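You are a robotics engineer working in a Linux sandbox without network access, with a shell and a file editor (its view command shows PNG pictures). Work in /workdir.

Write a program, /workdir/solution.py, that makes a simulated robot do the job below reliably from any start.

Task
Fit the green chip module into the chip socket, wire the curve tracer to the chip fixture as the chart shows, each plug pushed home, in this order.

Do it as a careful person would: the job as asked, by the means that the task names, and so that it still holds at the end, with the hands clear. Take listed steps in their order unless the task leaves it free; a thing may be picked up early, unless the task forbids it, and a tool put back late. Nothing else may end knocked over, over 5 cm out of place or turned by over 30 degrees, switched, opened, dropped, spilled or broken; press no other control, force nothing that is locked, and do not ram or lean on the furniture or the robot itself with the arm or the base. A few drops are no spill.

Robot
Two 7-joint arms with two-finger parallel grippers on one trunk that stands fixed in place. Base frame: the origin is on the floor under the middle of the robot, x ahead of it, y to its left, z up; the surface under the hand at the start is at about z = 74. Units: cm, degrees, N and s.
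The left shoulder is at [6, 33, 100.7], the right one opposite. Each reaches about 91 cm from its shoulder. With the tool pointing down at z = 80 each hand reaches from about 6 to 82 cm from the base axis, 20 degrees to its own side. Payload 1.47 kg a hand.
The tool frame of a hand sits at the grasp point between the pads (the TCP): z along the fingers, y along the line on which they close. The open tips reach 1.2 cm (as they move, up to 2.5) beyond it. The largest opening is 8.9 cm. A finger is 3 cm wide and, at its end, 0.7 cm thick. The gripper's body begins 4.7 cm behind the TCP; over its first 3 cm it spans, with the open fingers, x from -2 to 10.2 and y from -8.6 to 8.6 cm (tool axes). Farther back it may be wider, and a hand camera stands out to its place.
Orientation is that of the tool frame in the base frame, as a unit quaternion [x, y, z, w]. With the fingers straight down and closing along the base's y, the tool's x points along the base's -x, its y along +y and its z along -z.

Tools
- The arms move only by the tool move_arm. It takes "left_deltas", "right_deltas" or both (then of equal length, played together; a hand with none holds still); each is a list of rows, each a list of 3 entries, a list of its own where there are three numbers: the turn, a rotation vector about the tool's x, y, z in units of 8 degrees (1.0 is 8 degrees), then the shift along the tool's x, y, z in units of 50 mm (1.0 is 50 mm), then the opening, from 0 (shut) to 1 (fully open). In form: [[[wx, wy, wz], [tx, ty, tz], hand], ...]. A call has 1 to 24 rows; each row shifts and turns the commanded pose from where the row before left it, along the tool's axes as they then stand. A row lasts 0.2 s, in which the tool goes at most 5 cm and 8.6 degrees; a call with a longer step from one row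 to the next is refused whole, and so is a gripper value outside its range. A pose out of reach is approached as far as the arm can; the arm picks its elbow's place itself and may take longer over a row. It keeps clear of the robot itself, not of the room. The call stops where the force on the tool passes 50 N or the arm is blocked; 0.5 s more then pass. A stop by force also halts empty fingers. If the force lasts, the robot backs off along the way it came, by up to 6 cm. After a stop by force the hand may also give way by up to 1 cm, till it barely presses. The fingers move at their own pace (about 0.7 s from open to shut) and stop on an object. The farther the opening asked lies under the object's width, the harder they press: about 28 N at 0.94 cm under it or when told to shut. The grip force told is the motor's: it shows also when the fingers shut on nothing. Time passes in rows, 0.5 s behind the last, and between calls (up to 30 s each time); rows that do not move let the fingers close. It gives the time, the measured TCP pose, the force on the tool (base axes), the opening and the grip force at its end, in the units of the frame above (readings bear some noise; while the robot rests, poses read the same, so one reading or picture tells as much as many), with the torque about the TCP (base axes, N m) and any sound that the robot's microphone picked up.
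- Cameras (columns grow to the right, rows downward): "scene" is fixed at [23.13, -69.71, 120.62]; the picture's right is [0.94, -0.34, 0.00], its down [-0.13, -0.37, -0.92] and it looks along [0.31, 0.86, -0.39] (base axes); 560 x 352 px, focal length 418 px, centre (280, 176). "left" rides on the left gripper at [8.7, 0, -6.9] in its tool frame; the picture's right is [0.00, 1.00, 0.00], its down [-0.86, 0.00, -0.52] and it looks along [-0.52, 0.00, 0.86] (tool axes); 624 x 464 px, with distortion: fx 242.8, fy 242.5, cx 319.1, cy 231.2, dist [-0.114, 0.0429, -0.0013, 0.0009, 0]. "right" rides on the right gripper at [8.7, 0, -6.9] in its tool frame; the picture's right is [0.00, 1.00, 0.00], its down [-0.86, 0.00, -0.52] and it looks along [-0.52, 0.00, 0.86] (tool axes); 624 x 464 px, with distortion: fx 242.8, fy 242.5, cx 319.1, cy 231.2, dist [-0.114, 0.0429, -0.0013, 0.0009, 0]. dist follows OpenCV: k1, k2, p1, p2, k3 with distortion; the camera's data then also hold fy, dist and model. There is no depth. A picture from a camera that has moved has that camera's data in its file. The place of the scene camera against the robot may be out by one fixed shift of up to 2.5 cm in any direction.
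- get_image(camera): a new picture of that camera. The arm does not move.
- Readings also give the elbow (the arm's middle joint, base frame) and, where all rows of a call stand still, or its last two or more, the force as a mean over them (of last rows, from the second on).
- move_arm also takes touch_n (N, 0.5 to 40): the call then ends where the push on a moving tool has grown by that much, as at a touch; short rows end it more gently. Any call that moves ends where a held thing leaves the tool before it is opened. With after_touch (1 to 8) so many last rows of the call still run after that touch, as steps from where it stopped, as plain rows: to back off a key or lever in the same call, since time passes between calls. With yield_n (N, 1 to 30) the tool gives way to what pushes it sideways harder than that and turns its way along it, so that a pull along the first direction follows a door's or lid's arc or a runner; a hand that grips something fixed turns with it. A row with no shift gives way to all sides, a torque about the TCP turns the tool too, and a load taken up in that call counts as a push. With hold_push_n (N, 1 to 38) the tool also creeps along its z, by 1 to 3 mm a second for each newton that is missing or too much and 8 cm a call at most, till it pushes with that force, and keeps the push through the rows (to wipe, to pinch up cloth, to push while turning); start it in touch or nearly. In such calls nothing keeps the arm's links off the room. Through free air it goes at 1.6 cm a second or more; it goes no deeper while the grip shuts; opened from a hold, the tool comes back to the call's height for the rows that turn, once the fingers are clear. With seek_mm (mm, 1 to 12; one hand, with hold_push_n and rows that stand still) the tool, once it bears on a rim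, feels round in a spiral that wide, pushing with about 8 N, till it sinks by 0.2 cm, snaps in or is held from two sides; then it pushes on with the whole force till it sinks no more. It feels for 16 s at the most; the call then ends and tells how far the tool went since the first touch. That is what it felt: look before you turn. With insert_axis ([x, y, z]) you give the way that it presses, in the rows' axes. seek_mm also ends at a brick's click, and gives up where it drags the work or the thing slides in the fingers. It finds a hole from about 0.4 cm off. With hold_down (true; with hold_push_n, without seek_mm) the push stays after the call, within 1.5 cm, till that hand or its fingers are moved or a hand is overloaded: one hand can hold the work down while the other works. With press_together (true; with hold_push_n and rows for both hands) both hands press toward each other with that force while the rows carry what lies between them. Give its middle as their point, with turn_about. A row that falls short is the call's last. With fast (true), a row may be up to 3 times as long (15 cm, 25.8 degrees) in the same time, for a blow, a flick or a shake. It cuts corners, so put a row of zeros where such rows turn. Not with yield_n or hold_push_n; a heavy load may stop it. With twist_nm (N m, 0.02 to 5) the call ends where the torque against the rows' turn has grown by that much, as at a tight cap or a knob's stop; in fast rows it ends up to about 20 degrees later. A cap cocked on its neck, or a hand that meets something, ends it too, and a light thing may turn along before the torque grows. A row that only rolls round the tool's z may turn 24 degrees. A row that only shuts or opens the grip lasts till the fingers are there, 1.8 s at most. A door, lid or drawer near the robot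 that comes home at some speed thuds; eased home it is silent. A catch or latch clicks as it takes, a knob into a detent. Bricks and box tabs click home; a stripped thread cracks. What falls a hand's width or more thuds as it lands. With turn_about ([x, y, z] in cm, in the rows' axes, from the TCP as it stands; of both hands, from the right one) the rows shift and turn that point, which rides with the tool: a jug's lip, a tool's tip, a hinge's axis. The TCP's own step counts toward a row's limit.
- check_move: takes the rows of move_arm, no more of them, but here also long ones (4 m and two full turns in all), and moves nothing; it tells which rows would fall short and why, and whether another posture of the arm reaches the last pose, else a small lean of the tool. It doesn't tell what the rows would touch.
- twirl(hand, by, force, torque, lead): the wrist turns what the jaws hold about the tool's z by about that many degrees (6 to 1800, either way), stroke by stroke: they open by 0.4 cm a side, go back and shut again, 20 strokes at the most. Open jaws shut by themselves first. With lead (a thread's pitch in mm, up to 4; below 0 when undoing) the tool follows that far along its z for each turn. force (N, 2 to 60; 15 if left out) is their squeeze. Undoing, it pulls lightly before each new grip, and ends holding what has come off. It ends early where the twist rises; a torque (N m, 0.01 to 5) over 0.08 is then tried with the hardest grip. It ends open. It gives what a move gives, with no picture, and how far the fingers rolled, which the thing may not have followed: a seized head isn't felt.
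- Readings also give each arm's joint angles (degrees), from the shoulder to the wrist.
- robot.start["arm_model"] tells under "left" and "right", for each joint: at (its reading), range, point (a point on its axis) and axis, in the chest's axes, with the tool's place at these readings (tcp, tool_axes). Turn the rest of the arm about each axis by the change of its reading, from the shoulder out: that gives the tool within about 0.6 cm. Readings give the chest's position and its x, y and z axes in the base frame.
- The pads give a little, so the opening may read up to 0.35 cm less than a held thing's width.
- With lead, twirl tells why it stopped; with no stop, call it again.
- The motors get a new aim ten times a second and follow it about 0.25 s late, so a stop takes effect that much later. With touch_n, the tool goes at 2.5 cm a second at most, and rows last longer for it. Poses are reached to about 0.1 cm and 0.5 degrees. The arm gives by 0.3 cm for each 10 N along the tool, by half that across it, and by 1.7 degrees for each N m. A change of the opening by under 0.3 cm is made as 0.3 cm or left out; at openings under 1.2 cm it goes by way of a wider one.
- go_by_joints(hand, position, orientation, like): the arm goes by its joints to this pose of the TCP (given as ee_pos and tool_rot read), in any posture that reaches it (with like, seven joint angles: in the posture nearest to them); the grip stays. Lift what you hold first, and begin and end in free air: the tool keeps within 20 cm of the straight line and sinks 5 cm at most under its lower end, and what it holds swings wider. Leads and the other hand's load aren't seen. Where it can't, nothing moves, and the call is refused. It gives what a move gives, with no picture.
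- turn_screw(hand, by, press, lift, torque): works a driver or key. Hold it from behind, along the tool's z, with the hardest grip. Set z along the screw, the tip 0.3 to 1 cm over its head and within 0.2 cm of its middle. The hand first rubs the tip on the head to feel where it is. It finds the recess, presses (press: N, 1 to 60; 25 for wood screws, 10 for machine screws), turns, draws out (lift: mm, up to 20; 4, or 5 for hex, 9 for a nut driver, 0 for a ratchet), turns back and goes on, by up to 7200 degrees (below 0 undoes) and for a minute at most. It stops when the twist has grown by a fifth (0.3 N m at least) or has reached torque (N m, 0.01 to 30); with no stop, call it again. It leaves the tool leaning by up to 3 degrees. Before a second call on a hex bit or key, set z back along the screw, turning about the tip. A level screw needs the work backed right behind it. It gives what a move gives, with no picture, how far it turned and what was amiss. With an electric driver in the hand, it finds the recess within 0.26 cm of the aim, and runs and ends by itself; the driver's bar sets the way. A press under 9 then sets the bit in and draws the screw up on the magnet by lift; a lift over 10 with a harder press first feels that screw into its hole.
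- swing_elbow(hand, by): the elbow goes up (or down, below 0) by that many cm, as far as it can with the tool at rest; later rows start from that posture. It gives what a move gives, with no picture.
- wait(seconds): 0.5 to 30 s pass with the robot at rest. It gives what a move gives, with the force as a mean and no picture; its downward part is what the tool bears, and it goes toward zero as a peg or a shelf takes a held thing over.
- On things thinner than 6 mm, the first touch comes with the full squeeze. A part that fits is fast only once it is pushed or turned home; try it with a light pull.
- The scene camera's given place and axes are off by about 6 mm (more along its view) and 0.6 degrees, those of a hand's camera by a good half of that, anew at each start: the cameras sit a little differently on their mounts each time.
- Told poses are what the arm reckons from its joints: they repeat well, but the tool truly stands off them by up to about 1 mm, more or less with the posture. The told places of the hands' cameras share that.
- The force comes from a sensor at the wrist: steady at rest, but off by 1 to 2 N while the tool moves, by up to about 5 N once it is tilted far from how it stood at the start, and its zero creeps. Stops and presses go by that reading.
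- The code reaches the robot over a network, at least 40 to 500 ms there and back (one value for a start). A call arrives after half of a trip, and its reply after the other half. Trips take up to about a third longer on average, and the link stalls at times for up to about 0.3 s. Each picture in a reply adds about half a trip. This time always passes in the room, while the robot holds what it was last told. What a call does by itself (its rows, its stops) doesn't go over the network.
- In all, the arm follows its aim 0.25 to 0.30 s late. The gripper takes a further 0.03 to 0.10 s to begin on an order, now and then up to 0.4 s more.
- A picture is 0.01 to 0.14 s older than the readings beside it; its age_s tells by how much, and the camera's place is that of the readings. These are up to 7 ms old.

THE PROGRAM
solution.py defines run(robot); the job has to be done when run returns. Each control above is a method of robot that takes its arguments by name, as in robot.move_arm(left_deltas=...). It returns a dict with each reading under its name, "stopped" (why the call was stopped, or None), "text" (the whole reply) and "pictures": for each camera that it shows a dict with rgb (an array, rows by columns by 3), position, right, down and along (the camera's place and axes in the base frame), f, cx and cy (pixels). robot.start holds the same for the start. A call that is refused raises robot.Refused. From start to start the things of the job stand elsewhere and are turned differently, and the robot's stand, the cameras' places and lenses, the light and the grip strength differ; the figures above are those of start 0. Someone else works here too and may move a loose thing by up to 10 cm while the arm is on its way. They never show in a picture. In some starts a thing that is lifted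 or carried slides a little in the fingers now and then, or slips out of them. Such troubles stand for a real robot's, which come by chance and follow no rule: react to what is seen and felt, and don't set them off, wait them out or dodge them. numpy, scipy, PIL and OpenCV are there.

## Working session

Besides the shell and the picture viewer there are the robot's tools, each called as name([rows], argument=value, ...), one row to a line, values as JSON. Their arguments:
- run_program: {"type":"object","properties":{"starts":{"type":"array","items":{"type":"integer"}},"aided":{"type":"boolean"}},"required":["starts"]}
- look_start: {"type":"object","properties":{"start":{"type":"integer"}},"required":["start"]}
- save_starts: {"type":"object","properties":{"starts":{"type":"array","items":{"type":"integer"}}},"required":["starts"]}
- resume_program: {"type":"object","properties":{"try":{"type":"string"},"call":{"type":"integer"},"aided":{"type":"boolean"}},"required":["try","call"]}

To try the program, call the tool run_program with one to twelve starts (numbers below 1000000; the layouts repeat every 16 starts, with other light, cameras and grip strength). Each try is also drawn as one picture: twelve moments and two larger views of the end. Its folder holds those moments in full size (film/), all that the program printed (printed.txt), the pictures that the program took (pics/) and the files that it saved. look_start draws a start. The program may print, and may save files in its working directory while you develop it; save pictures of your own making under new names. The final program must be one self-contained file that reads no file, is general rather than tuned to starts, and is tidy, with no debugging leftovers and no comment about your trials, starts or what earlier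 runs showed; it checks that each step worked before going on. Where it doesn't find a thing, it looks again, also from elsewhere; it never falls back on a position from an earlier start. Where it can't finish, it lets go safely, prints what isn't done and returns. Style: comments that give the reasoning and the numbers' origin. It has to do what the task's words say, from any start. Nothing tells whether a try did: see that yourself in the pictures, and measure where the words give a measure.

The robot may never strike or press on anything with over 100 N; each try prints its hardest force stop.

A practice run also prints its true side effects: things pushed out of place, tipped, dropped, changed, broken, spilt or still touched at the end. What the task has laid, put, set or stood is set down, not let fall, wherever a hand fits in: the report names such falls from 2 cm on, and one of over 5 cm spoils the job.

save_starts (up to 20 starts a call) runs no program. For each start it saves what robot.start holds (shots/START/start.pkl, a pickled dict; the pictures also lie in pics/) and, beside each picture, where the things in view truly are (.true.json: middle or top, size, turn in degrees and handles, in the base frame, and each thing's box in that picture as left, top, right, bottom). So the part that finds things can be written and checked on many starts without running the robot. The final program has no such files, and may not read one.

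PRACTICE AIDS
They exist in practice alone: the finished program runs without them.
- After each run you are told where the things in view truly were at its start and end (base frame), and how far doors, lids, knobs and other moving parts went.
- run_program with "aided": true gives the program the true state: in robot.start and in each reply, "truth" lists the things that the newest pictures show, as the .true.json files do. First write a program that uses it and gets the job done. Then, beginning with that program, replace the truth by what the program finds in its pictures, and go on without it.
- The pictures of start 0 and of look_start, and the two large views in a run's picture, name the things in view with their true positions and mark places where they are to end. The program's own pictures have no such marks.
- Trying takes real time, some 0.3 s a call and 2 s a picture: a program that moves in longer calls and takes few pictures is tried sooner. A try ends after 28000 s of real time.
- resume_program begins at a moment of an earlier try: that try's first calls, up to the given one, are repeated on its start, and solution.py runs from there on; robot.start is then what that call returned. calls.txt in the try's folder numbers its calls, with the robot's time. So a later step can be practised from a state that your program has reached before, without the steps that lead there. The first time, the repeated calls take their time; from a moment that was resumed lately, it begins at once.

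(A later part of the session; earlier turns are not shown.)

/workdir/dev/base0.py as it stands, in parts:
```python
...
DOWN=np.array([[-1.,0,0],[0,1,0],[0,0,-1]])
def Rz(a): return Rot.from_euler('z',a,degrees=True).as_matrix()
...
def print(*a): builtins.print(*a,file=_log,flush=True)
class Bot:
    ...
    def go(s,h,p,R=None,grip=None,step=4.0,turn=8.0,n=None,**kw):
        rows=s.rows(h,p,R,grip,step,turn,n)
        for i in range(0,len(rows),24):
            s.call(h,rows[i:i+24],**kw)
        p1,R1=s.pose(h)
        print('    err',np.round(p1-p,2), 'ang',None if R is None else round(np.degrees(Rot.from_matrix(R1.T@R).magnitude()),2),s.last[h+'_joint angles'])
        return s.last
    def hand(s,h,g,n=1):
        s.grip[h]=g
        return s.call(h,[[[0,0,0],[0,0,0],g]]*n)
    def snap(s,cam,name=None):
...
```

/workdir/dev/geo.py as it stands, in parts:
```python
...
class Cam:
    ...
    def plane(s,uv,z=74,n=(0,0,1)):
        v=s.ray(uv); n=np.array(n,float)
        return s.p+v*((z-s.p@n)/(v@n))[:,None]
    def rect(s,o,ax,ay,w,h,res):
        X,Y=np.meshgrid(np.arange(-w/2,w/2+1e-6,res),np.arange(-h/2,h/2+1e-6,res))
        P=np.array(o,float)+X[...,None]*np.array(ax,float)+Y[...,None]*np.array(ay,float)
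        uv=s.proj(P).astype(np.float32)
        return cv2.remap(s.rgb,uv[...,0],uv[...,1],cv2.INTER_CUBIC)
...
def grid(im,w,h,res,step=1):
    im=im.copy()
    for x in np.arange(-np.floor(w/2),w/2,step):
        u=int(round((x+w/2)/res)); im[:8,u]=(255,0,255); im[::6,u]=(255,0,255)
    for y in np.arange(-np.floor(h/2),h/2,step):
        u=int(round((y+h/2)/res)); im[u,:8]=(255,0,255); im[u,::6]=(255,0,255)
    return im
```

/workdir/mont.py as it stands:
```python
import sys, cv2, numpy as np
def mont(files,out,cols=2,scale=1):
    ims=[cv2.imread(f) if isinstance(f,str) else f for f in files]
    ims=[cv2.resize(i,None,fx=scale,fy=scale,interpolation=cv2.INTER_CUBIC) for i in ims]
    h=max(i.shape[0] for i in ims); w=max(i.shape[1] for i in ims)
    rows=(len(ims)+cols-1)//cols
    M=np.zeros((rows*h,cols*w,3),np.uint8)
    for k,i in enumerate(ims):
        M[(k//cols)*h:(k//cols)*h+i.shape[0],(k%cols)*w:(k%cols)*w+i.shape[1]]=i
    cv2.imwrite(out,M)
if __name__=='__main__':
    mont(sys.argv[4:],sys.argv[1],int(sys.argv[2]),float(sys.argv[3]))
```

View /workdir/v/a.png

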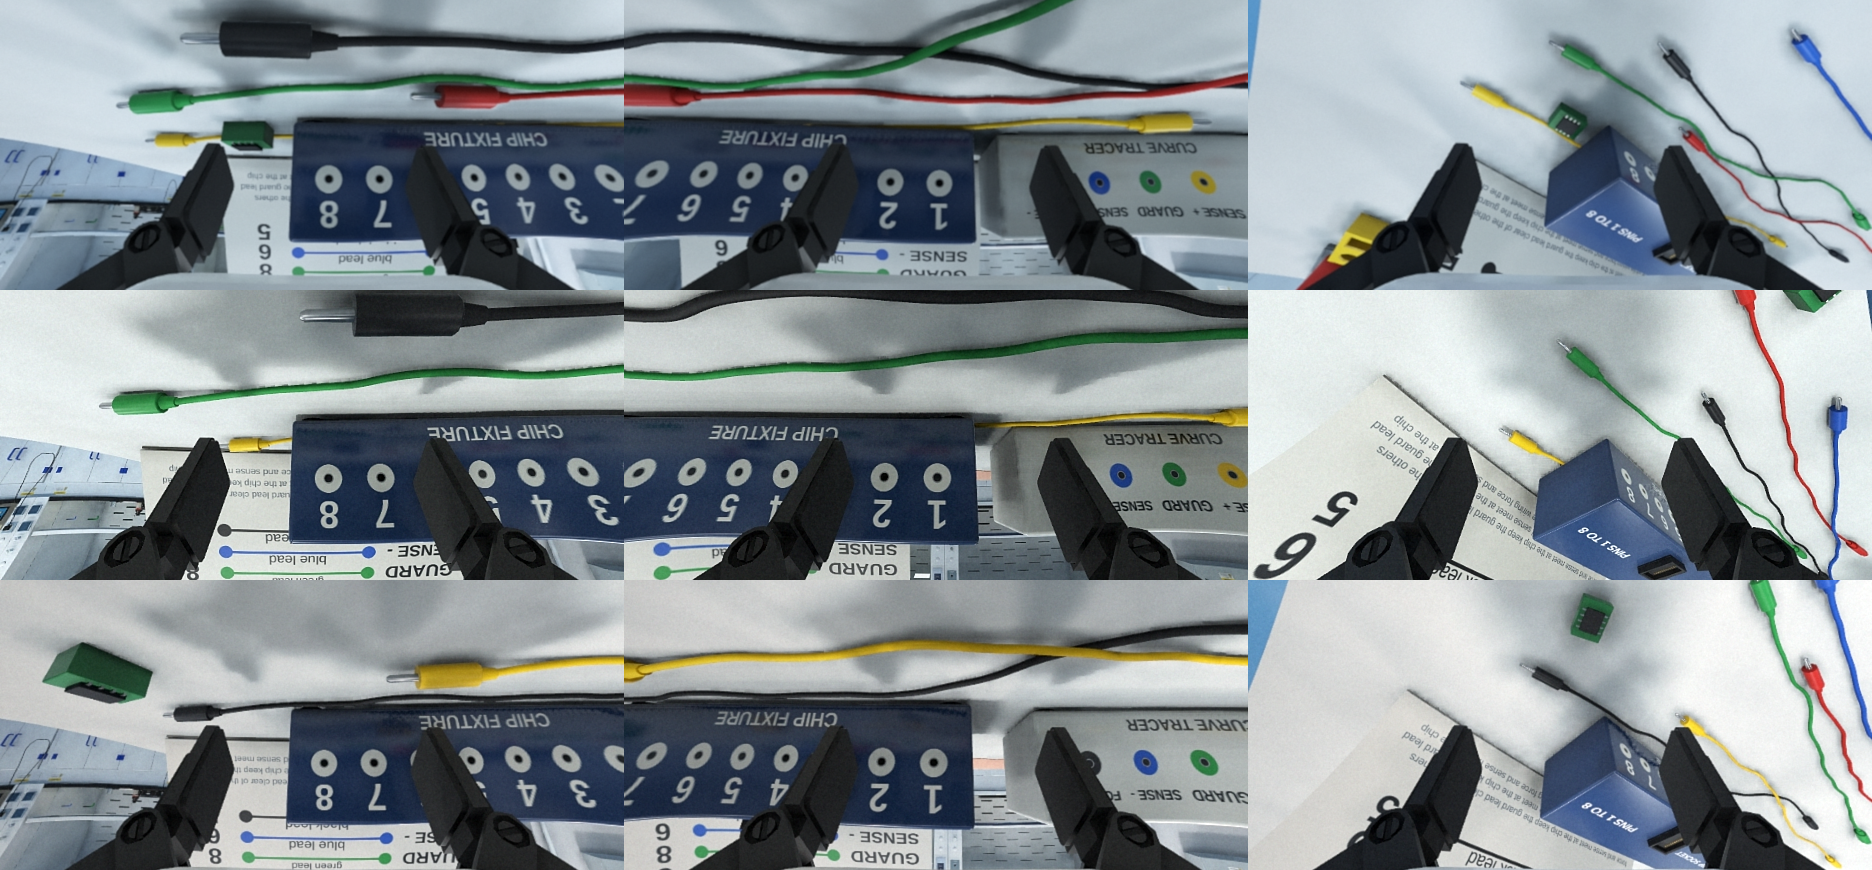

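View /workdir/v/b.png

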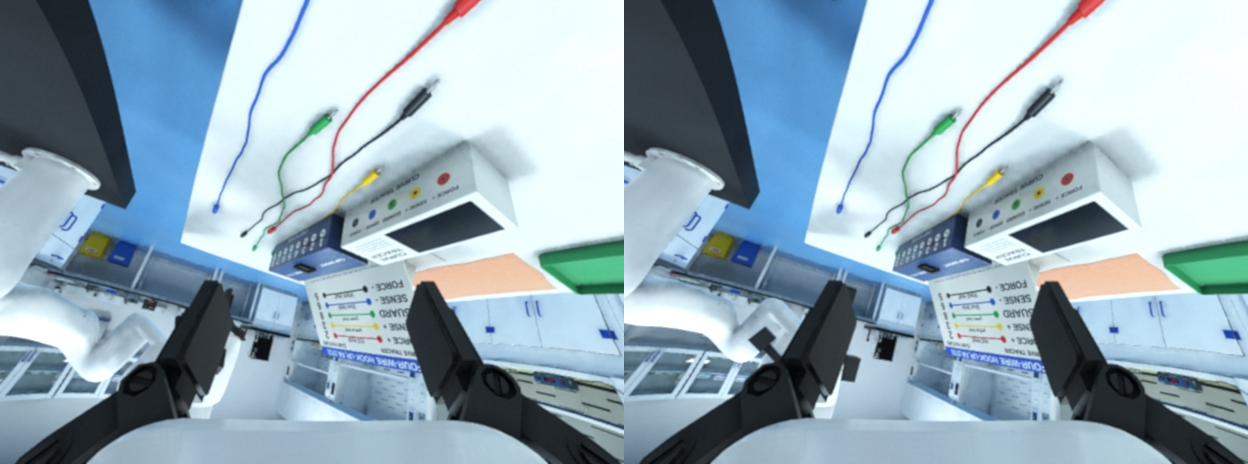

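```bash
cd /workdir && tail -7 runs/007_start3/log.txt | cut -c1-330; cat dev/base0.py > solution.py; cat >> solution.py <<'E'
def ex(L): return [l for l in L['text'].split('\n') if not l.startswith(('left_','right_','chest','time_s','right joints','left joints'))]
def tr(r): return [(t['name'][:8],t.get('centre',t.get('top')),t.get('yaw')) for t in r['truth'] if 'yellow' in t['name'] or 'chip' in t['name'] or 'tracer' in t['name']]
def run(robot):
    b=Bot(robot)
    T=robot.start['truth']
    s=[t for t in T if t['name']=='chip socket'][0]; yaw=s['yaw']+90; S=np.array(s['top'])
    b.go('right',[40,-30,100],DOWN)
    pl=[t for t in T if t['name']=='yellow test plug'][0]
    ld=[t for t in T if t['name']=='yellow test lead'][0]
    c=np.array(pl['centre']); e=min(ld['corners'],key=lambda q:np.linalg.norm(np.array(q)-c))
    d=c-np.array(e); d[2]=0; d/=np.linalg.norm(d)
    R=Rz(np.degrees(np.arctan2(d[1],d[0])))@DOWN
    R=Rot.from_rotvec(d*np.radians(-15)).as_matrix()@R
    g=c-d*0.85-R[:,2]*2.05+[0,0,0.1]
    b.go('left',g-R[:,2]*10,R,grip=2.2/8.89,step=4.8)
    b.go('left',g,R,step=1,touch_n=6); b.snap('left')
    b.hand('left',0)
    p=g+[0,0,1]
    b.go('left',p,R)
    for i in range(14):
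        p=p+[-1.5,-0.3,0]
        b.go('left',p,R,step=0.5,touch_n=35); print(ex(b.last))
        if i%3==2: print(tr(b.snap('scene')))
    b.snap('left')
E
```

```text
    err [ 0.16  0.04 -0.03] ang 0.48 [137.0, -73.7, -70.0, 115.7, -66.3, 100.2, -11.8]
[22.1] left n=13 {} pos [43.9, 25.2, 98.13] F [0.1, 0.3, -0.2] w 8.89 0.0 stop None [] real 2.3
    err [-1.1   7.2   1.13] ang 36.96 [101.7, -115.7, -54.4, 138.3, -72.1, 99.8, -175.3]
snap 5 None real 1.2
[25.9] right n=12 {} pos [44.94, -9.97, 94.95] F [0.1, -0.1, -0.2] w 1.21 0.0 stop None [] real 2.5
    err [-0.06  0.03 -0.05] ang 0.38 [140.8, -83.5, -65.2, 115.7, -72.7, 108.9, -99.5]
snap 6 None real 1.5
```

run_program(starts=[3,14], aided=true)

```text
start 3: the program ran to its end; ended at 40 s after 25 calls; force stops 0; side effects: none; picture: runs/008_start3/film.png
truly, at the start (base frame, cm): green chip module middle [60.3, -32.2, 74.9], turned 6.0 degrees; chip socket top [62.0, -14.6, 82.3], turned -92.0 degrees; blue test lead middle [38.1, 6.7, 74.2]; blue test plug middle [37.0, 33.7, 74.6], turned 3.0 degrees; blue test plug middle [39.0, -20.3, 74.6], turned -178.0 degrees; red test lead middle [50.9, 7.2, 74.3]; red test plug middle [47.9, 33.5, 74.6], turned -5.0 degrees; red test plug middle [53.0, -19.2, 74.6], turned 179.0 degrees; green test lead middle [49.8, -10.1, 74.3]; green test plug middle [45.5, 15.8, 74.6], turned -7.0 degrees; green test plug middle [54.3, -36.5, 74.6], turned -170.0 degrees; black test lead middle [50.3, -1.9, 74.2]; black test plug middle [51.7, 25.1, 74.6], turned -174.0 degrees; black test plug middle [48.5, -28.8, 74.6], turned 4.0 degrees; yellow test lead middle [60.0, -14.0, 74.2]; yellow test plug middle [56.5, 12.9, 74.6], turned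 52.0 degrees
truly, at the end (base frame, cm): green chip module middle [60.3, -32.2, 74.9], turned 6.0 degrees; chip socket top [62.0, -14.6, 82.2], turned -92.0 degrees; blue test lead middle [38.1, 6.7, 74.2]; blue test plug middle [39.0, -20.3, 74.6], turned -178.0 degrees; red test lead middle [50.9, 7.2, 74.3]; red test plug middle [48.0, 33.5, 74.6], turned -5.0 degrees; red test plug middle [53.1, -19.3, 74.6], turned 176.0 degrees; green test lead middle [49.9, -10.1, 74.3]; green test plug middle [45.5, 15.8, 74.6], turned -6.0 degrees; green test plug middle [54.3, -36.5, 74.6], turned -172.0 degrees; black test lead middle [50.3, -1.9, 74.2]; black test plug middle [51.6, 25.1, 74.6], turned -177.0 degrees; black test plug middle [48.5, -28.8, 74.6], turned 165.0 degrees; yellow test lead middle [57.9, -14.5, 74.3]; yellow test plug middle [48.2, 10.6, 74.6], turned -16.0 degrees; yellow test plug middle [63.4, -40.8, 74.6], turned 176.0 degrees

start 14: the program ran to its end; ended at 36 s after 39 calls; force stops 0; side effects: none; picture: runs/008_start14/film.png
truly, at the start (base frame, cm): green chip module middle [36.3, -11.9, 74.9], turned -76.0 degrees; chip socket top [61.9, 4.3, 82.3], turned -89.0 degrees; blue test lead middle [42.0, 31.1, 74.3]; blue test plug middle [46.8, 57.6, 74.6], turned -9.0 degrees; blue test plug middle [37.4, 4.5, 74.6], turned 169.0 degrees; red test lead middle [42.0, 11.1, 74.2]; red test plug middle [40.6, 38.0, 74.6], turned 12.0 degrees; red test plug middle [41.1, -15.9, 74.6], turned 178.0 degrees; green test lead middle [51.5, 8.1, 74.2]; green test plug middle [47.9, 34.9, 74.6], turned -174.0 degrees; green test plug middle [55.1, -18.7, 74.6], turned 10.0 degrees; black test lead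 middle [47.4, 21.3, 74.2]; black test plug middle [46.8, 48.4, 74.6], turned 171.0 degrees; black test plug middle [47.9, -5.7, 74.6], turned 55.0 degrees; yellow test lead middle [61.6, 11.2, 74.2]; yellow test plug middle [57.1, 37.9, 74.6], turned 10.0 degrees
truly, at the end (base frame, cm): green chip module middle [36.3, -11.9, 74.9], turned -76.0 degrees; chip socket top [61.9, 4.3, 82.3], turned -89.0 degrees; blue test lead middle [42.0, 31.1, 74.3]; blue test plug middle [46.8, 57.6, 74.6], turned -9.0 degrees; blue test plug middle [37.4, 4.5, 74.6], turned 169.0 degrees; red test lead middle [42.0, 11.1, 74.2]; red test plug middle [40.6, 38.0, 74.6], turned 12.0 degrees; red test plug middle [41.1, -15.9, 74.6], turned 178.0 degrees; green test lead middle [51.5, 8.1, 74.2]; green test plug middle [47.9, 34.9, 74.6], turned -174.0 degrees; green test plug middle [55.1, -18.7, 74.6], turned 10.0 degrees; black test lead middle [47.4, 21.3, 74.2]; black test plug middle [46.8, 48.4, 74.6], turned 171.0 degrees; black test plug middle [47.9, -5.7, 74.6], turned 55.0 degrees; yellow test lead middle [61.6, 11.2, 74.2]; yellow test plug middle [57.1, 37.9, 74.6], turned 10.0 degrees
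```

```bash
cd /workdir && for s in 3 14; do grep -v -E '^\[\]|err|^snap' runs/008_start$s/log.txt | sed -e "s/{'touch_n': 35} //; s/stop None.*//" | cut -c1-230; done; python3 mont.py v/a.png 3 1 runs/008_start3/snap_0[135]*.png runs/008_start14/snap_0[135]*.png
```

```text
[1.6] right n=4 {} pos [40.01, -30.01, 99.98] F [-0.1, 0.0, 0.3] w 8.89 0.0 
[5.0] left n=13 {} pos [53.5, 11.68, 86.39] F [0.0, 0.7, 0.0] w 2.18 0.1 
[10.1] left n=11 {'touch_n': 6} pos [56.0, 11.97, 77.07] F [-0.3, 0.4, 0.6] w 2.18 0.1 stop stopped in row 11 (left hand): the force on the tool changed by as much as was asked; the commanded pose now lies on the row's line, as fa
[12.1] left n=1 {} pos [55.99, 11.96, 77.07] F [0.1, 0.4, 0.0] w 1.17 28.2 
[13.1] left n=1 {} pos [56.08, 12.0, 77.67] F [0.1, 0.1, -0.1] w 1.17 28.0 
[14.8] left n=4 pos [54.56, 11.66, 77.68] F [0.3, -0.6, -0.1] w 1.17 27.7 
[16.6] left n=4 pos [53.13, 11.43, 77.68] F [0.9, -1.6, 0.1] w 1.17 28.2 
[18.3] left n=4 pos [51.6, 11.0, 77.79] F [1.8, -2.8, -0.1] w 1.17 27.8 
[('green ch', [60.3, -32.2, 74.9], 6.0), ('chip soc', [62.0, -14.6, 82.3], -92.0), ('yellow t', [59.1, -14.2, 74.4], None), ('yellow t', [52.1, 11.9, 75.3], -171.0)]
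[20.7] left n=4 pos [50.09, 10.73, 77.64] F [2.5, -4.3, -0.3] w 1.17 27.9 
[22.4] left n=4 pos [48.59, 10.27, 77.78] F [4.1, -6.8, -0.4] w 1.17 27.7 
[24.2] left n=4 pos [46.93, 10.76, 77.55] F [-0.6, 0.9, 3.1] w 0.0 22.6 stop stopped in row 4 (left hand): the held thing left the tool; the commanded pose is now the measured one [] real 4.9
['stopped in row 4 (left hand): the held thing left the tool; the commanded pose is now the measured one']
[('green ch', [60.3, -32.2, 74.9], 6.0), ('chip soc', [62.0, -14.6, 82.2], -92.0), ('yellow t', [57.9, -14.5, 74.3], None), ('yellow t', [48.1, 10.5, 74.6], 2.0)]
[26.4] left n=4 pos [45.61, 9.86, 77.7] F [0.3, 0.4, 0.3] w 0.0 23.1 
[28.0] left n=4 pos [44.02, 9.7, 77.64] F [0.2, 0.3, 0.2] w 0.0 22.8 
[29.7] left n=4 pos [42.55, 9.29, 77.73] F [0.4, 0.5, 0.2] w 0.0 23.5 
[('green ch', [60.3, -32.2, 74.9], 6.0), ('chip soc', [62.0, -14.6, 82.2], -92.0), ('yellow t', [57.9, -14.5, 74.3], None), ('yellow t', [48.2, 10.6, 74.6], -16.0)]
[31.9] left n=4 pos [41.05, 8.95, 77.66] F [0.4, 0.5, -0.1] w 0.0 22.9 
[33.6] left n=4 pos [39.57, 8.72, 77.68] F [0.3, 0.5, 0.1] w 0.0 22.7 
[35.3] left n=4 pos [38.06, 8.36, 77.68] F [0.1, 0.5, -0.1] w 0.0 22.8 
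[('green ch', [60.3, -32.2, 74.9], 6.0), ('chip soc', [62.0, -14.6, 82.2], -92.0), ('yellow t', [57.9, -14.5, 74.3], None), ('yellow t', [48.2, 10.6, 74.6], -16.0)]
[37.6] left n=4 pos [36.68, 8.09, 77.71] F [0.5, 0.3, -0.1] w 0.0 22.7 
[39.2] left n=4 pos [35.0, 7.75, 77.68] F [0.2, 0.3, 0.0] w 0.0 22.5 
[3.0] right n=8 {} pos [40.01, -29.91, 100.0] F [-0.1, 0.2, -0.1] w 8.87 0.2 
[6.0] left n=13 {} pos [49.58, 37.92, 95.83] F [-0.2, 0.1, -0.2] w 2.2 0.1 
[7.7] left n=21 {'touch_n': 6} pos [49.6, 37.92, 95.62] F [0.1, 0.0, -0.3] w 2.2 0.0 
[8.8] left n=1 {} pos [49.6, 37.92, 95.62] F [0.0, -0.1, -0.3] w 0.0 23.0 
[9.7] left n=6 {} pos [49.6, 37.92, 95.62] F [0.0, -0.1, -0.4] w 0.0 22.5 
[10.5] left n=24 pos [49.62, 38.01, 95.51] F [0.0, -0.2, -0.1] w 0.0 22.2 
[11.3] left n=14 pos [49.6, 37.98, 95.47] F [0.0, 0.3, -0.1] w 0.0 22.6 
['left hand out of reach, approached as far as the arm can: row 1 (row 1: joint 7 at its end (1 is at the shoulder); short by 0.4 cm and 1.0 degrees)']
[12.2] left n=24 pos [49.6, 37.97, 95.34] F [0.0, 0.0, -0.3] w 0.0 22.5 
[13.0] left n=13 pos [49.55, 37.88, 95.25] F [-0.2, -0.3, 0.0] w 0.0 22.5 
['left hand out of reach, approached as far as the arm can: row 1 (row 1: joint 7 at its end (1 is at the shoulder); short by 0.4 cm and 1.0 degrees)']
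[13.8] left n=24 pos [49.56, 37.89, 95.02] F [-0.1, -0.1, 0.0] w 0.0 22.7 
[14.6] left n=12 pos [49.58, 37.88, 94.95] F [-0.3, -0.2, 0.2] w 0.0 23.0 
['left hand out of reach, approached as far as the arm can: row 1 (row 1: joint 7 at its end (1 is at the shoulder); short by 0.4 cm and 1.0 degrees)']
[('green ch', [36.3, -11.9, 74.9], -76.0), ('chip soc', [61.9, 4.3, 82.3], -89.0), ('yellow t', [61.6, 11.2, 74.2], None), ('yellow t', [57.1, 37.9, 74.6], 10.0)]
[15.6] left n=24 pos [49.45, 37.8, 94.83] F [-0.3, 0.1, 0.1] w 0.0 22.9 
[16.4] left n=11 pos [49.43, 37.81, 94.74] F [0.1, 0.1, 0.1] w 0.0 23.5 
['left hand out of reach, approached as far as the arm can: row 1 (row 1: joint 7 at its end (1 is at the shoulder); short by 0.4 cm and 1.0 degrees)']
[17.3] left n=24 pos [49.45, 37.83, 94.51] F [-0.2, 0.2, 0.1] w 0.0 23.2 
[18.1] left n=11 pos [49.43, 37.73, 94.41] F [-0.1, 0.1, -0.1] w 0.0 22.7 
['left hand out of reach, approached as far as the arm can: row 1 (row 1: joint 7 at its end (1 is at the shoulder); short by 0.4 cm and 1.0 degrees)']
[18.9] left n=24 pos [49.34, 37.76, 94.31] F [-0.4, 0.1, -0.2] w 0.0 22.6 
[19.8] left n=11 pos [49.33, 37.75, 94.21] F [-0.1, 0.0, -0.3] w 0.0 23.2 
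['left hand out of reach, approached as far as the arm can: row 1 (row 1: joint 7 at its end (1 is at the shoulder); short by 0.4 cm and 1.0 degrees)']
[('green ch', [36.3, -11.9, 74.9], -76.0), ('chip soc', [61.9, 4.3, 82.3], -89.0), ('yellow t', [61.6, 11.2, 74.2], None), ('yellow t', [57.1, 37.9, 74.6], 10.0)]
[20.7] left n=24 pos [49.31, 37.68, 94.1] F [0.1, 0.0, -0.2] w 0.0 22.8 
[21.6] left n=11 pos [49.2, 37.71, 94.01] F [0.1, 0.0, -0.1] w 0.0 22.9 
['left hand out of reach, approached as far as the arm can: row 1 (row 1: joint 7 at its end (1 is at the shoulder); short by 0.4 cm and 1.0 degrees)']
[22.4] left n=24 pos [49.21, 37.71, 93.89] F [0.1, 0.1, -0.1] w 0.0 23.0 
[23.2] left n=11 pos [49.1, 37.72, 93.81] F [-0.2, 0.2, 0.0] w 0.0 22.7 
['left hand out of reach, approached as far as the arm can: row 1 (row 1: joint 7 at its end (1 is at the shoulder); short by 0.4 cm and 1.0 degrees)']
[24.0] left n=24 pos [49.08, 37.65, 93.67] F [-0.1, 0.2, 0.0] w 0.0 22.3 
[24.9] left n=12 pos [49.09, 37.65, 93.67] F [0.1, 0.6, 0.0] w 0.0 22.5 
['left hand out of reach, approached as far as the arm can: row 1 (row 1: joint 7 at its end (1 is at the shoulder); short by 0.4 cm and 1.0 degrees)']
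[('green ch', [36.3, -11.9, 74.9], -76.0), ('chip soc', [61.9, 4.3, 82.3], -89.0), ('yellow t', [61.6, 11.2, 74.2], None), ('yellow t', [57.1, 37.9, 74.6], 10.0)]
[25.8] left n=24 pos [48.97, 37.73, 93.54] F [-0.2, 0.2, -0.4] w 0.0 22.8 
[26.7] left n=12 pos [48.98, 37.63, 93.5] F [0.0, -0.1, -0.5] w 0.0 22.8 
['left hand out of reach, approached as far as the arm can: row 1 (row 1: joint 7 at its end (1 is at the shoulder); short by 0.4 cm and 1.0 degrees)']
[27.5] left n=24 pos [48.88, 37.71, 93.4] F [-0.1, 0.0, -0.5] w 0.0 22.5 
[28.3] left n=14 pos [48.87, 37.73, 93.4] F [0.1, 0.1, -0.5] w 0.0 22.5 
['left hand out of reach, approached as far as the arm can: row 1 (row 1: joint 7 at its end (1 is at the shoulder); short by 0.4 cm and 1.0 degrees)']
[29.1] left n=24 pos [48.79, 37.73, 93.28] F [0.1, 0.3, -0.6] w 0.0 22.6 
[32.6] left n=15 pos [47.11, 37.58, 90.78] F [-0.1, -0.1, -0.4] w 0.0 22.5 
['left hand out of reach, approached as far as the arm can: row 14 (row 14: joint 7 at its end (1 is at the shoulder); short by 0.3 cm and 1.0 degrees)']
[('green ch', [36.3, -11.9, 74.9], -76.0), ('chip soc', [61.9, 4.3, 82.3], -89.0), ('yellow t', [61.6, 11.2, 74.2], None), ('yellow t', [57.1, 37.9, 74.6], 10.0)]
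[33.5] left n=24 pos [47.01, 37.59, 90.68] F [0.3, 0.1, -0.2] w 0.0 22.6 
[34.4] left n=11 pos [46.91, 37.61, 90.6] F [0.3, -0.2, -0.1] w 0.0 22.7 
['left hand out of reach, approached as far as the arm can: row 1 (row 1: joint 7 at its end (1 is at the shoulder); short by 0.4 cm and 1.0 degrees)']
[35.2] left n=24 pos [46.93, 37.6, 90.62] F [0.4, 0.2, -0.3] w 0.0 22.7 
[36.0] left n=12 pos [46.75, 37.66, 90.54] F [0.4, -0.2, -0.5] w 0.0 22.7 
['left hand out of reach, approached as far as the arm can: row 1 (row 1: joint 7 at its end (1 is at the shoulder); short by 0.3 cm and 1.0 degrees)']
```

View /workdir/v/a.png

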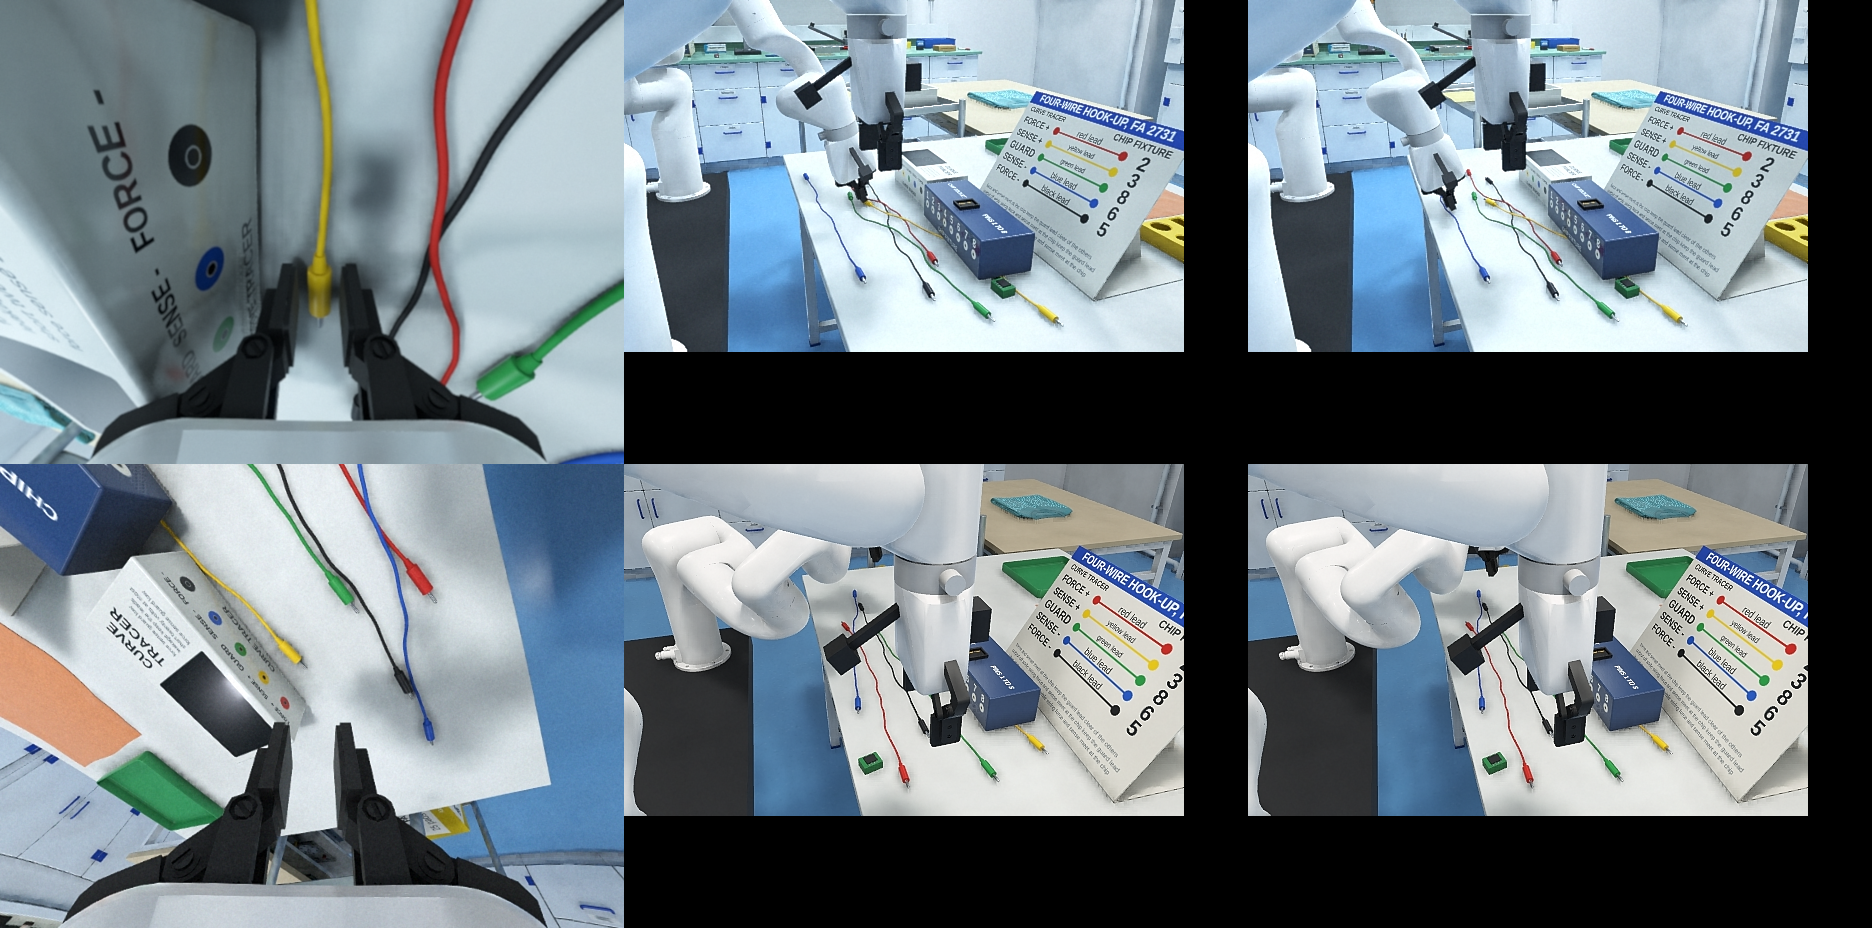

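```bash
cd /workdir && cat > dev/kin_test.py <<'E'
import pickle, numpy as np
from scipy.spatial.transform import Rotation as Rot
from scipy.optimize import least_squares
np.set_printoptions(precision=1,suppress=True,linewidth=200)
DOWN=np.array([[-1.,0,0],[0,1,0],[0,0,-1]])
def Rz(a): return Rot.from_euler('z',a,degrees=True).as_matrix()
for s in range(16):
    d=pickle.load(open(f'shots/{s}/start.pkl','rb')); print(s,d['left_joint angles'],d['right_joint angles'])
d=pickle.load(open(f'shots/0/start.pkl','rb'))
def fk(h,q):
    m=d['arm_model'][h]; R=np.eye(3); t=np.zeros(3); pts=[]
    for a,p,q0,qi in zip(m['axis'],m['point'],m['at'],q):
        a=np.array(a)/np.linalg.norm(a);p=np.array(p); pts.append(R@p+t)
        Ri=Rot.from_rotvec(a*np.radians(qi-q0)).as_matrix(); t=t+R@(p-Ri@p); R=R@Ri
    c=np.array(d['chest position'])
    return R@m['tcp']+t+c, R@np.array(m['tool_axes']).T, pts[3]+c
def ik(h,p,R,q0):
    lim=np.array(d['arm_model'][h]['range'])
    def f(q):
        pp,RR,e=fk(h,q); return np.r_[pp-p,np.degrees(Rot.from_matrix(RR@R.T).as_rotvec())*.5,(q-q0)*0.003]
    r=least_squares(f,q0,bounds=(lim[:,0]+3,lim[:,1]-3)); return r.x,np.linalg.norm(r.fun[:6]),fk(h,r.x)[2]
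print(fk('right',[1.1, 50.2, 47.6, 71.9, -36.7, 73.0, -135.8])[0], fk('left',[108.1, -26.2, -105.0, 125.8, -32.7, 52.3, -157.1])[::2])
for h,sg,q0s in (('right',-1,[[-10,35,55,110,-35,60,-130],[110,-35,-105,120,-35,60,-130]]),('left',1,[[-10,35,55,110,-35,60,-130],[110,-35,-105,120,-35,60,-130]])):
  for q0 in q0s:
    print(h,q0)
    for p,yaw in (([40,25,95],0),([65,42,80],-5),([50,42,80],-5),([65,10,80],0),([28,25,77],90),([28,0,77],90),([45,58,77],90),([65,45,77],90)):
        q,e,el=ik(h,np.array(p)*[1,sg,1],Rz(sg*yaw)@DOWN,np.array(q0,float)); print('  ',p,yaw,q,round(e,2),el)
E
python3 dev/kin_test.py
```

```text
0 [66.0, -37.7, -26.3, 121.0, -15.7, 93.5, -136.4] [36.4, -9.0, 3.4, 104.2, 0.6, 84.9, -140.2]
1 [61.2, -28.4, -23.1, 119.3, -10.7, 87.1, -138.8] [63.4, -24.2, -23.6, 111.2, -9.5, 91.2, -138.5]
2 [52.9, -29.4, -40.4, 121.1, -18.7, 82.6, -161.1] [45.8, -15.2, -7.8, 114.3, -2.1, 80.7, -141.3]
3 [52.2, -7.9, -22.0, 113.2, -3.1, 74.1, -148.8] [87.9, -44.6, -47.5, 110.8, -31.8, 101.0, -136.6]
4 [62.5, -32.6, -24.4, 121.8, -12.9, 88.4, -138.1] [57.7, -22.1, -19.5, 117.7, -7.3, 83.3, -139.7]
5 [69.5, -49.5, -36.3, 122.7, -27.2, 99.5, -140.8] [38.7, -7.2, 2.6, 105.9, 0.5, 81.2, -138.3]
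6 [84.5, -39.3, -46.3, 117.0, -27.3, 92.2, -135.6] [40.5, -12.8, -2.2, 110.1, -0.3, 82.6, -141.5]
7 [63.7, -31.1, -24.5, 116.4, -12.4, 92.3, -138.1] [59.6, -11.6, -29.8, 115.0, -5.9, 75.1, -148.1]
8 [36.2, -13.7, -10.5, 113.7, -2.5, 79.8, -153.4] [56.7, -22.9, -19.1, 120.0, -7.4, 81.9, -139.9]
9 [51.2, -17.8, -13.2, 112.7, -4.0, 84.7, -141.0] [84.5, -24.4, -49.2, 113.7, -18.4, 83.1, -139.8]
10 [67.7, -36.9, -26.7, 117.0, -15.8, 96.6, -136.0] [38.3, -10.2, 0.5, 100.4, 0.0, 89.8, -141.1]
11 [60.0, -23.4, -21.1, 109.4, -8.2, 92.5, -139.8] [63.6, -24.5, -23.7, 109.6, -9.6, 92.9, -138.6]
12 [82.8, -49.1, -42.8, 120.3, -31.4, 98.6, -133.6] [34.0, -6.5, -4.5, 111.4, -0.5, 75.1, -150.3]
13 [82.1, -45.6, -45.2, 123.2, -30.6, 92.2, -134.3] [36.8, -11.8, 1.4, 106.2, 0.3, 85.5, -141.8]
14 [-57.8, -24.8, 37.7, 116.9, 14.9, 83.4, 155.5] [9.9, 14.7, 27.4, 87.8, -6.9, 79.1, -142.3]
15 [74.1, -39.1, -40.5, 119.1, -24.2, 92.4, -140.4] [26.9, 0.7, 6.3, 89.5, -0.1, 89.8, -146.8]
[62.2 -0.3 88. ] (array([52.1, 33.6, 85.6]), array([ 15.2,  44.9, 126.4]))
right [-10, 35, 55, 110, -35, 60, -130]
   [40, 25, 95] 0 [  -1.7  -23.1   13.7  141.8    6.1   60.8 -172. ] 0.0 [ -0.7 -31.6 129.7]
   [65, 42, 80] -5 [ -44.2   45.7   45.    94.   -37.4   56.4 -171.3] 0.0 [ 25.5 -46.8 118.5]
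   [50, 42, 80] -5 [ -72.2   25.1   60.8  131.   -34.1   41.4 -172. ] 0.0 [ 14.9 -45.7 126.1]
   [65, 10, 80] 0 [  -9.7   52.1   44.2   82.3  -38.8   61.4 -137.8] 0.0 [ 31.7 -33.7 115.7]
   [28, 25, 77] 90 [ -3.6 -21.5  32.8 175.2  27.3  25.6 -87.6] 0.0 [ -0.4 -29.7 129.6]
   [28, 0, 77] 90 [ 10.1  12.9  43.9 143.8 -19.2  28.2 -19.7] 0.01 [ 15.5 -27.6 128.4]
   [45, 58, 77] 90 [ -54.3   19.8   21.1  129.8  -13.2   32.3 -113.1] 0.0 [ 16.  -43.7 126.6]
   [65, 45, 77] 90 [-32.3  42.6  25.3  94.  -22.7  48.5 -87.6] 0.0 [ 26.9 -43.6 119. ]
right [110, -35, -105, 120, -35, 60, -130]
   [40, 25, 95] 0 [  86.1  -51.   -59.1  138.5  -43.    78.  -129.4] 0.0 [  9.1 -54.3 121.2]
   [65, 42, 80] -5 [ 126.8  -55.2 -119.9   92.6  -52.2   64.2 -164.1] 0.0 [ 25.  -50.7 115.3]
   [50, 42, 80] -5 [  97.2  -39.9 -106.2  129.   -51.8   51.5 -160.2] 0.0 [ 13.5 -52.1 122.2]
   [65, 10, 80] 0 [ 163.3  -59.7 -122.    81.1  -52.2   68.1 -132.1] 0.0 [ 32.9 -36.4 113.1]
   [28, 25, 77] 90 [ 70.3 -35.1 -67.8 171.9 -58.2  38.8 -31.7] 0.01 [  5.5 -49.  125.8]
   [28, 0, 77] 90 [ 172.   -20.2 -119.2  142.5  -34.5   32.1   -8.6] 0.01 [ 19.  -30.2 127.3]
   [45, 58, 77] 90 [  96.5  -29.2 -129.6  128.1  -37.1   38.5  -96.3] 0.0 [ 12.  -49.6 124.6]
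   [65, 45, 77] 90 [ 132.6  -51.  -133.9   92.4  -42.7   55.6  -76.7] 0.0 [ 25.8 -48.9 116.3]
left [-10, 35, 55, 110, -35, 60, -130]
   [40, 25, 95] 0 [  -1.7  -23.1   13.7  141.8    6.1   60.8 -172. ] 0.0 [ -0.7  31.5 129.7]
   [65, 42, 80] -5 [ -44.2   45.7   45.    94.   -37.4   56.4 -171.3] 0.0 [ 25.5  46.8 118.5]
   [50, 42, 80] -5 [ -72.2   25.1   60.8  131.   -34.1   41.4 -172. ] 0.0 [ 14.9  45.6 126.1]
   [65, 10, 80] 0 [  -9.7   52.1   44.2   82.3  -38.7   61.4 -137.8] 0.0 [ 31.7  33.7 115.7]
   [28, 25, 77] 90 [ -3.6 -21.5  32.8 175.2  27.3  25.7 -87.6] 0.0 [ -0.4  29.7 129.6]
   [28, 0, 77] 90 [ 10.1  12.9  43.9 143.7 -19.2  28.2 -19.7] 0.01 [ 15.5  27.6 128.4]
   [45, 58, 77] 90 [ -54.3   19.8   21.1  129.8  -13.2   32.3 -113.1] 0.0 [ 16.   43.7 126.6]
   [65, 45, 77] 90 [-32.3  42.6  25.3  94.  -22.7  48.5 -87.6] 0.0 [ 26.9  43.6 119. ]
left [110, -35, -105, 120, -35, 60, -130]
   [40, 25, 95] 0 [  86.2  -51.   -59.1  138.5  -43.    78.  -129.4] 0.0 [  9.1  54.3 121.2]
   [65, 42, 80] -5 [ 126.8  -55.2 -119.9   92.6  -52.2   64.3 -164.1] 0.0 [ 25.   50.7 115.3]
   [50, 42, 80] -5 [  97.2  -39.9 -106.3  129.   -51.8   51.5 -160.2] 0.0 [ 13.5  52.1 122.3]
   [65, 10, 80] 0 [ 163.3  -59.7 -122.    81.1  -52.2   68.1 -132.1] 0.0 [ 32.9  36.4 113.1]
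   [28, 25, 77] 90 [ 70.4 -35.1 -67.8 171.9 -58.2  38.8 -31.7] 0.01 [  5.5  49.  125.8]
   [28, 0, 77] 90 [ 172.   -20.2 -119.2  142.5  -34.6   32.1   -8.5] 0.01 [ 19.   30.2 127.3]
   [45, 58, 77] 90 [  96.5  -29.2 -129.6  128.   -37.1   38.5  -96.3] 0.0 [ 12.   49.6 124.7]
   [65, 45, 77] 90 [ 132.6  -51.  -133.9   92.4  -42.7   55.7  -76.7] 0.0 [ 25.8  48.9 116.3]
```

```bash
cd /workdir && cat > dev/m2.py <<'E'
import sys; sys.path[:0]=['/workdir/dev','/workdir']
from geo import *; from mont import mont
C={i:snap('002',i) for i in range(1,16)}
l=np.array([-.07,.998,0]); f=np.array([.998,.07,0]); o=np.array([58.47,-0.87,78.3])
r=0.022
ims=[grid(C[3].rect(o,-l,[0,0,-1],34,10,r),34,10,r),grid(C[13].rect([60.47,28.5,77.97],[0,-1,0],[0,0,-1],34,10,r),34,10,r),
grid(C[4].rect(o+f*5+[0,0,3.9],-l,-f,34,13,r),34,13,r)]
cv2.imwrite('/workdir/v/a.png',np.vstack(ims)[...,::-1])
# tracer top corners from the start picture of layout 2 / chart corners
c=Cam(pickle.load(open('/workdir/shots/0/start.pkl','rb'))['pictures']['left'])
print(np.round(c.plane(np.array([[1297-874,272+126],[1453-874,272+126],[1300-874,320+126],[1440-874,318+126]])/1.4,81.8),1))
E
python3 dev/m2.py
```

```text
[[60.2 16.6 81.8]
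 [60.4 39.8 81.8]
 [71.  16.6 81.8]
 [70.9 39.9 81.8]]
```

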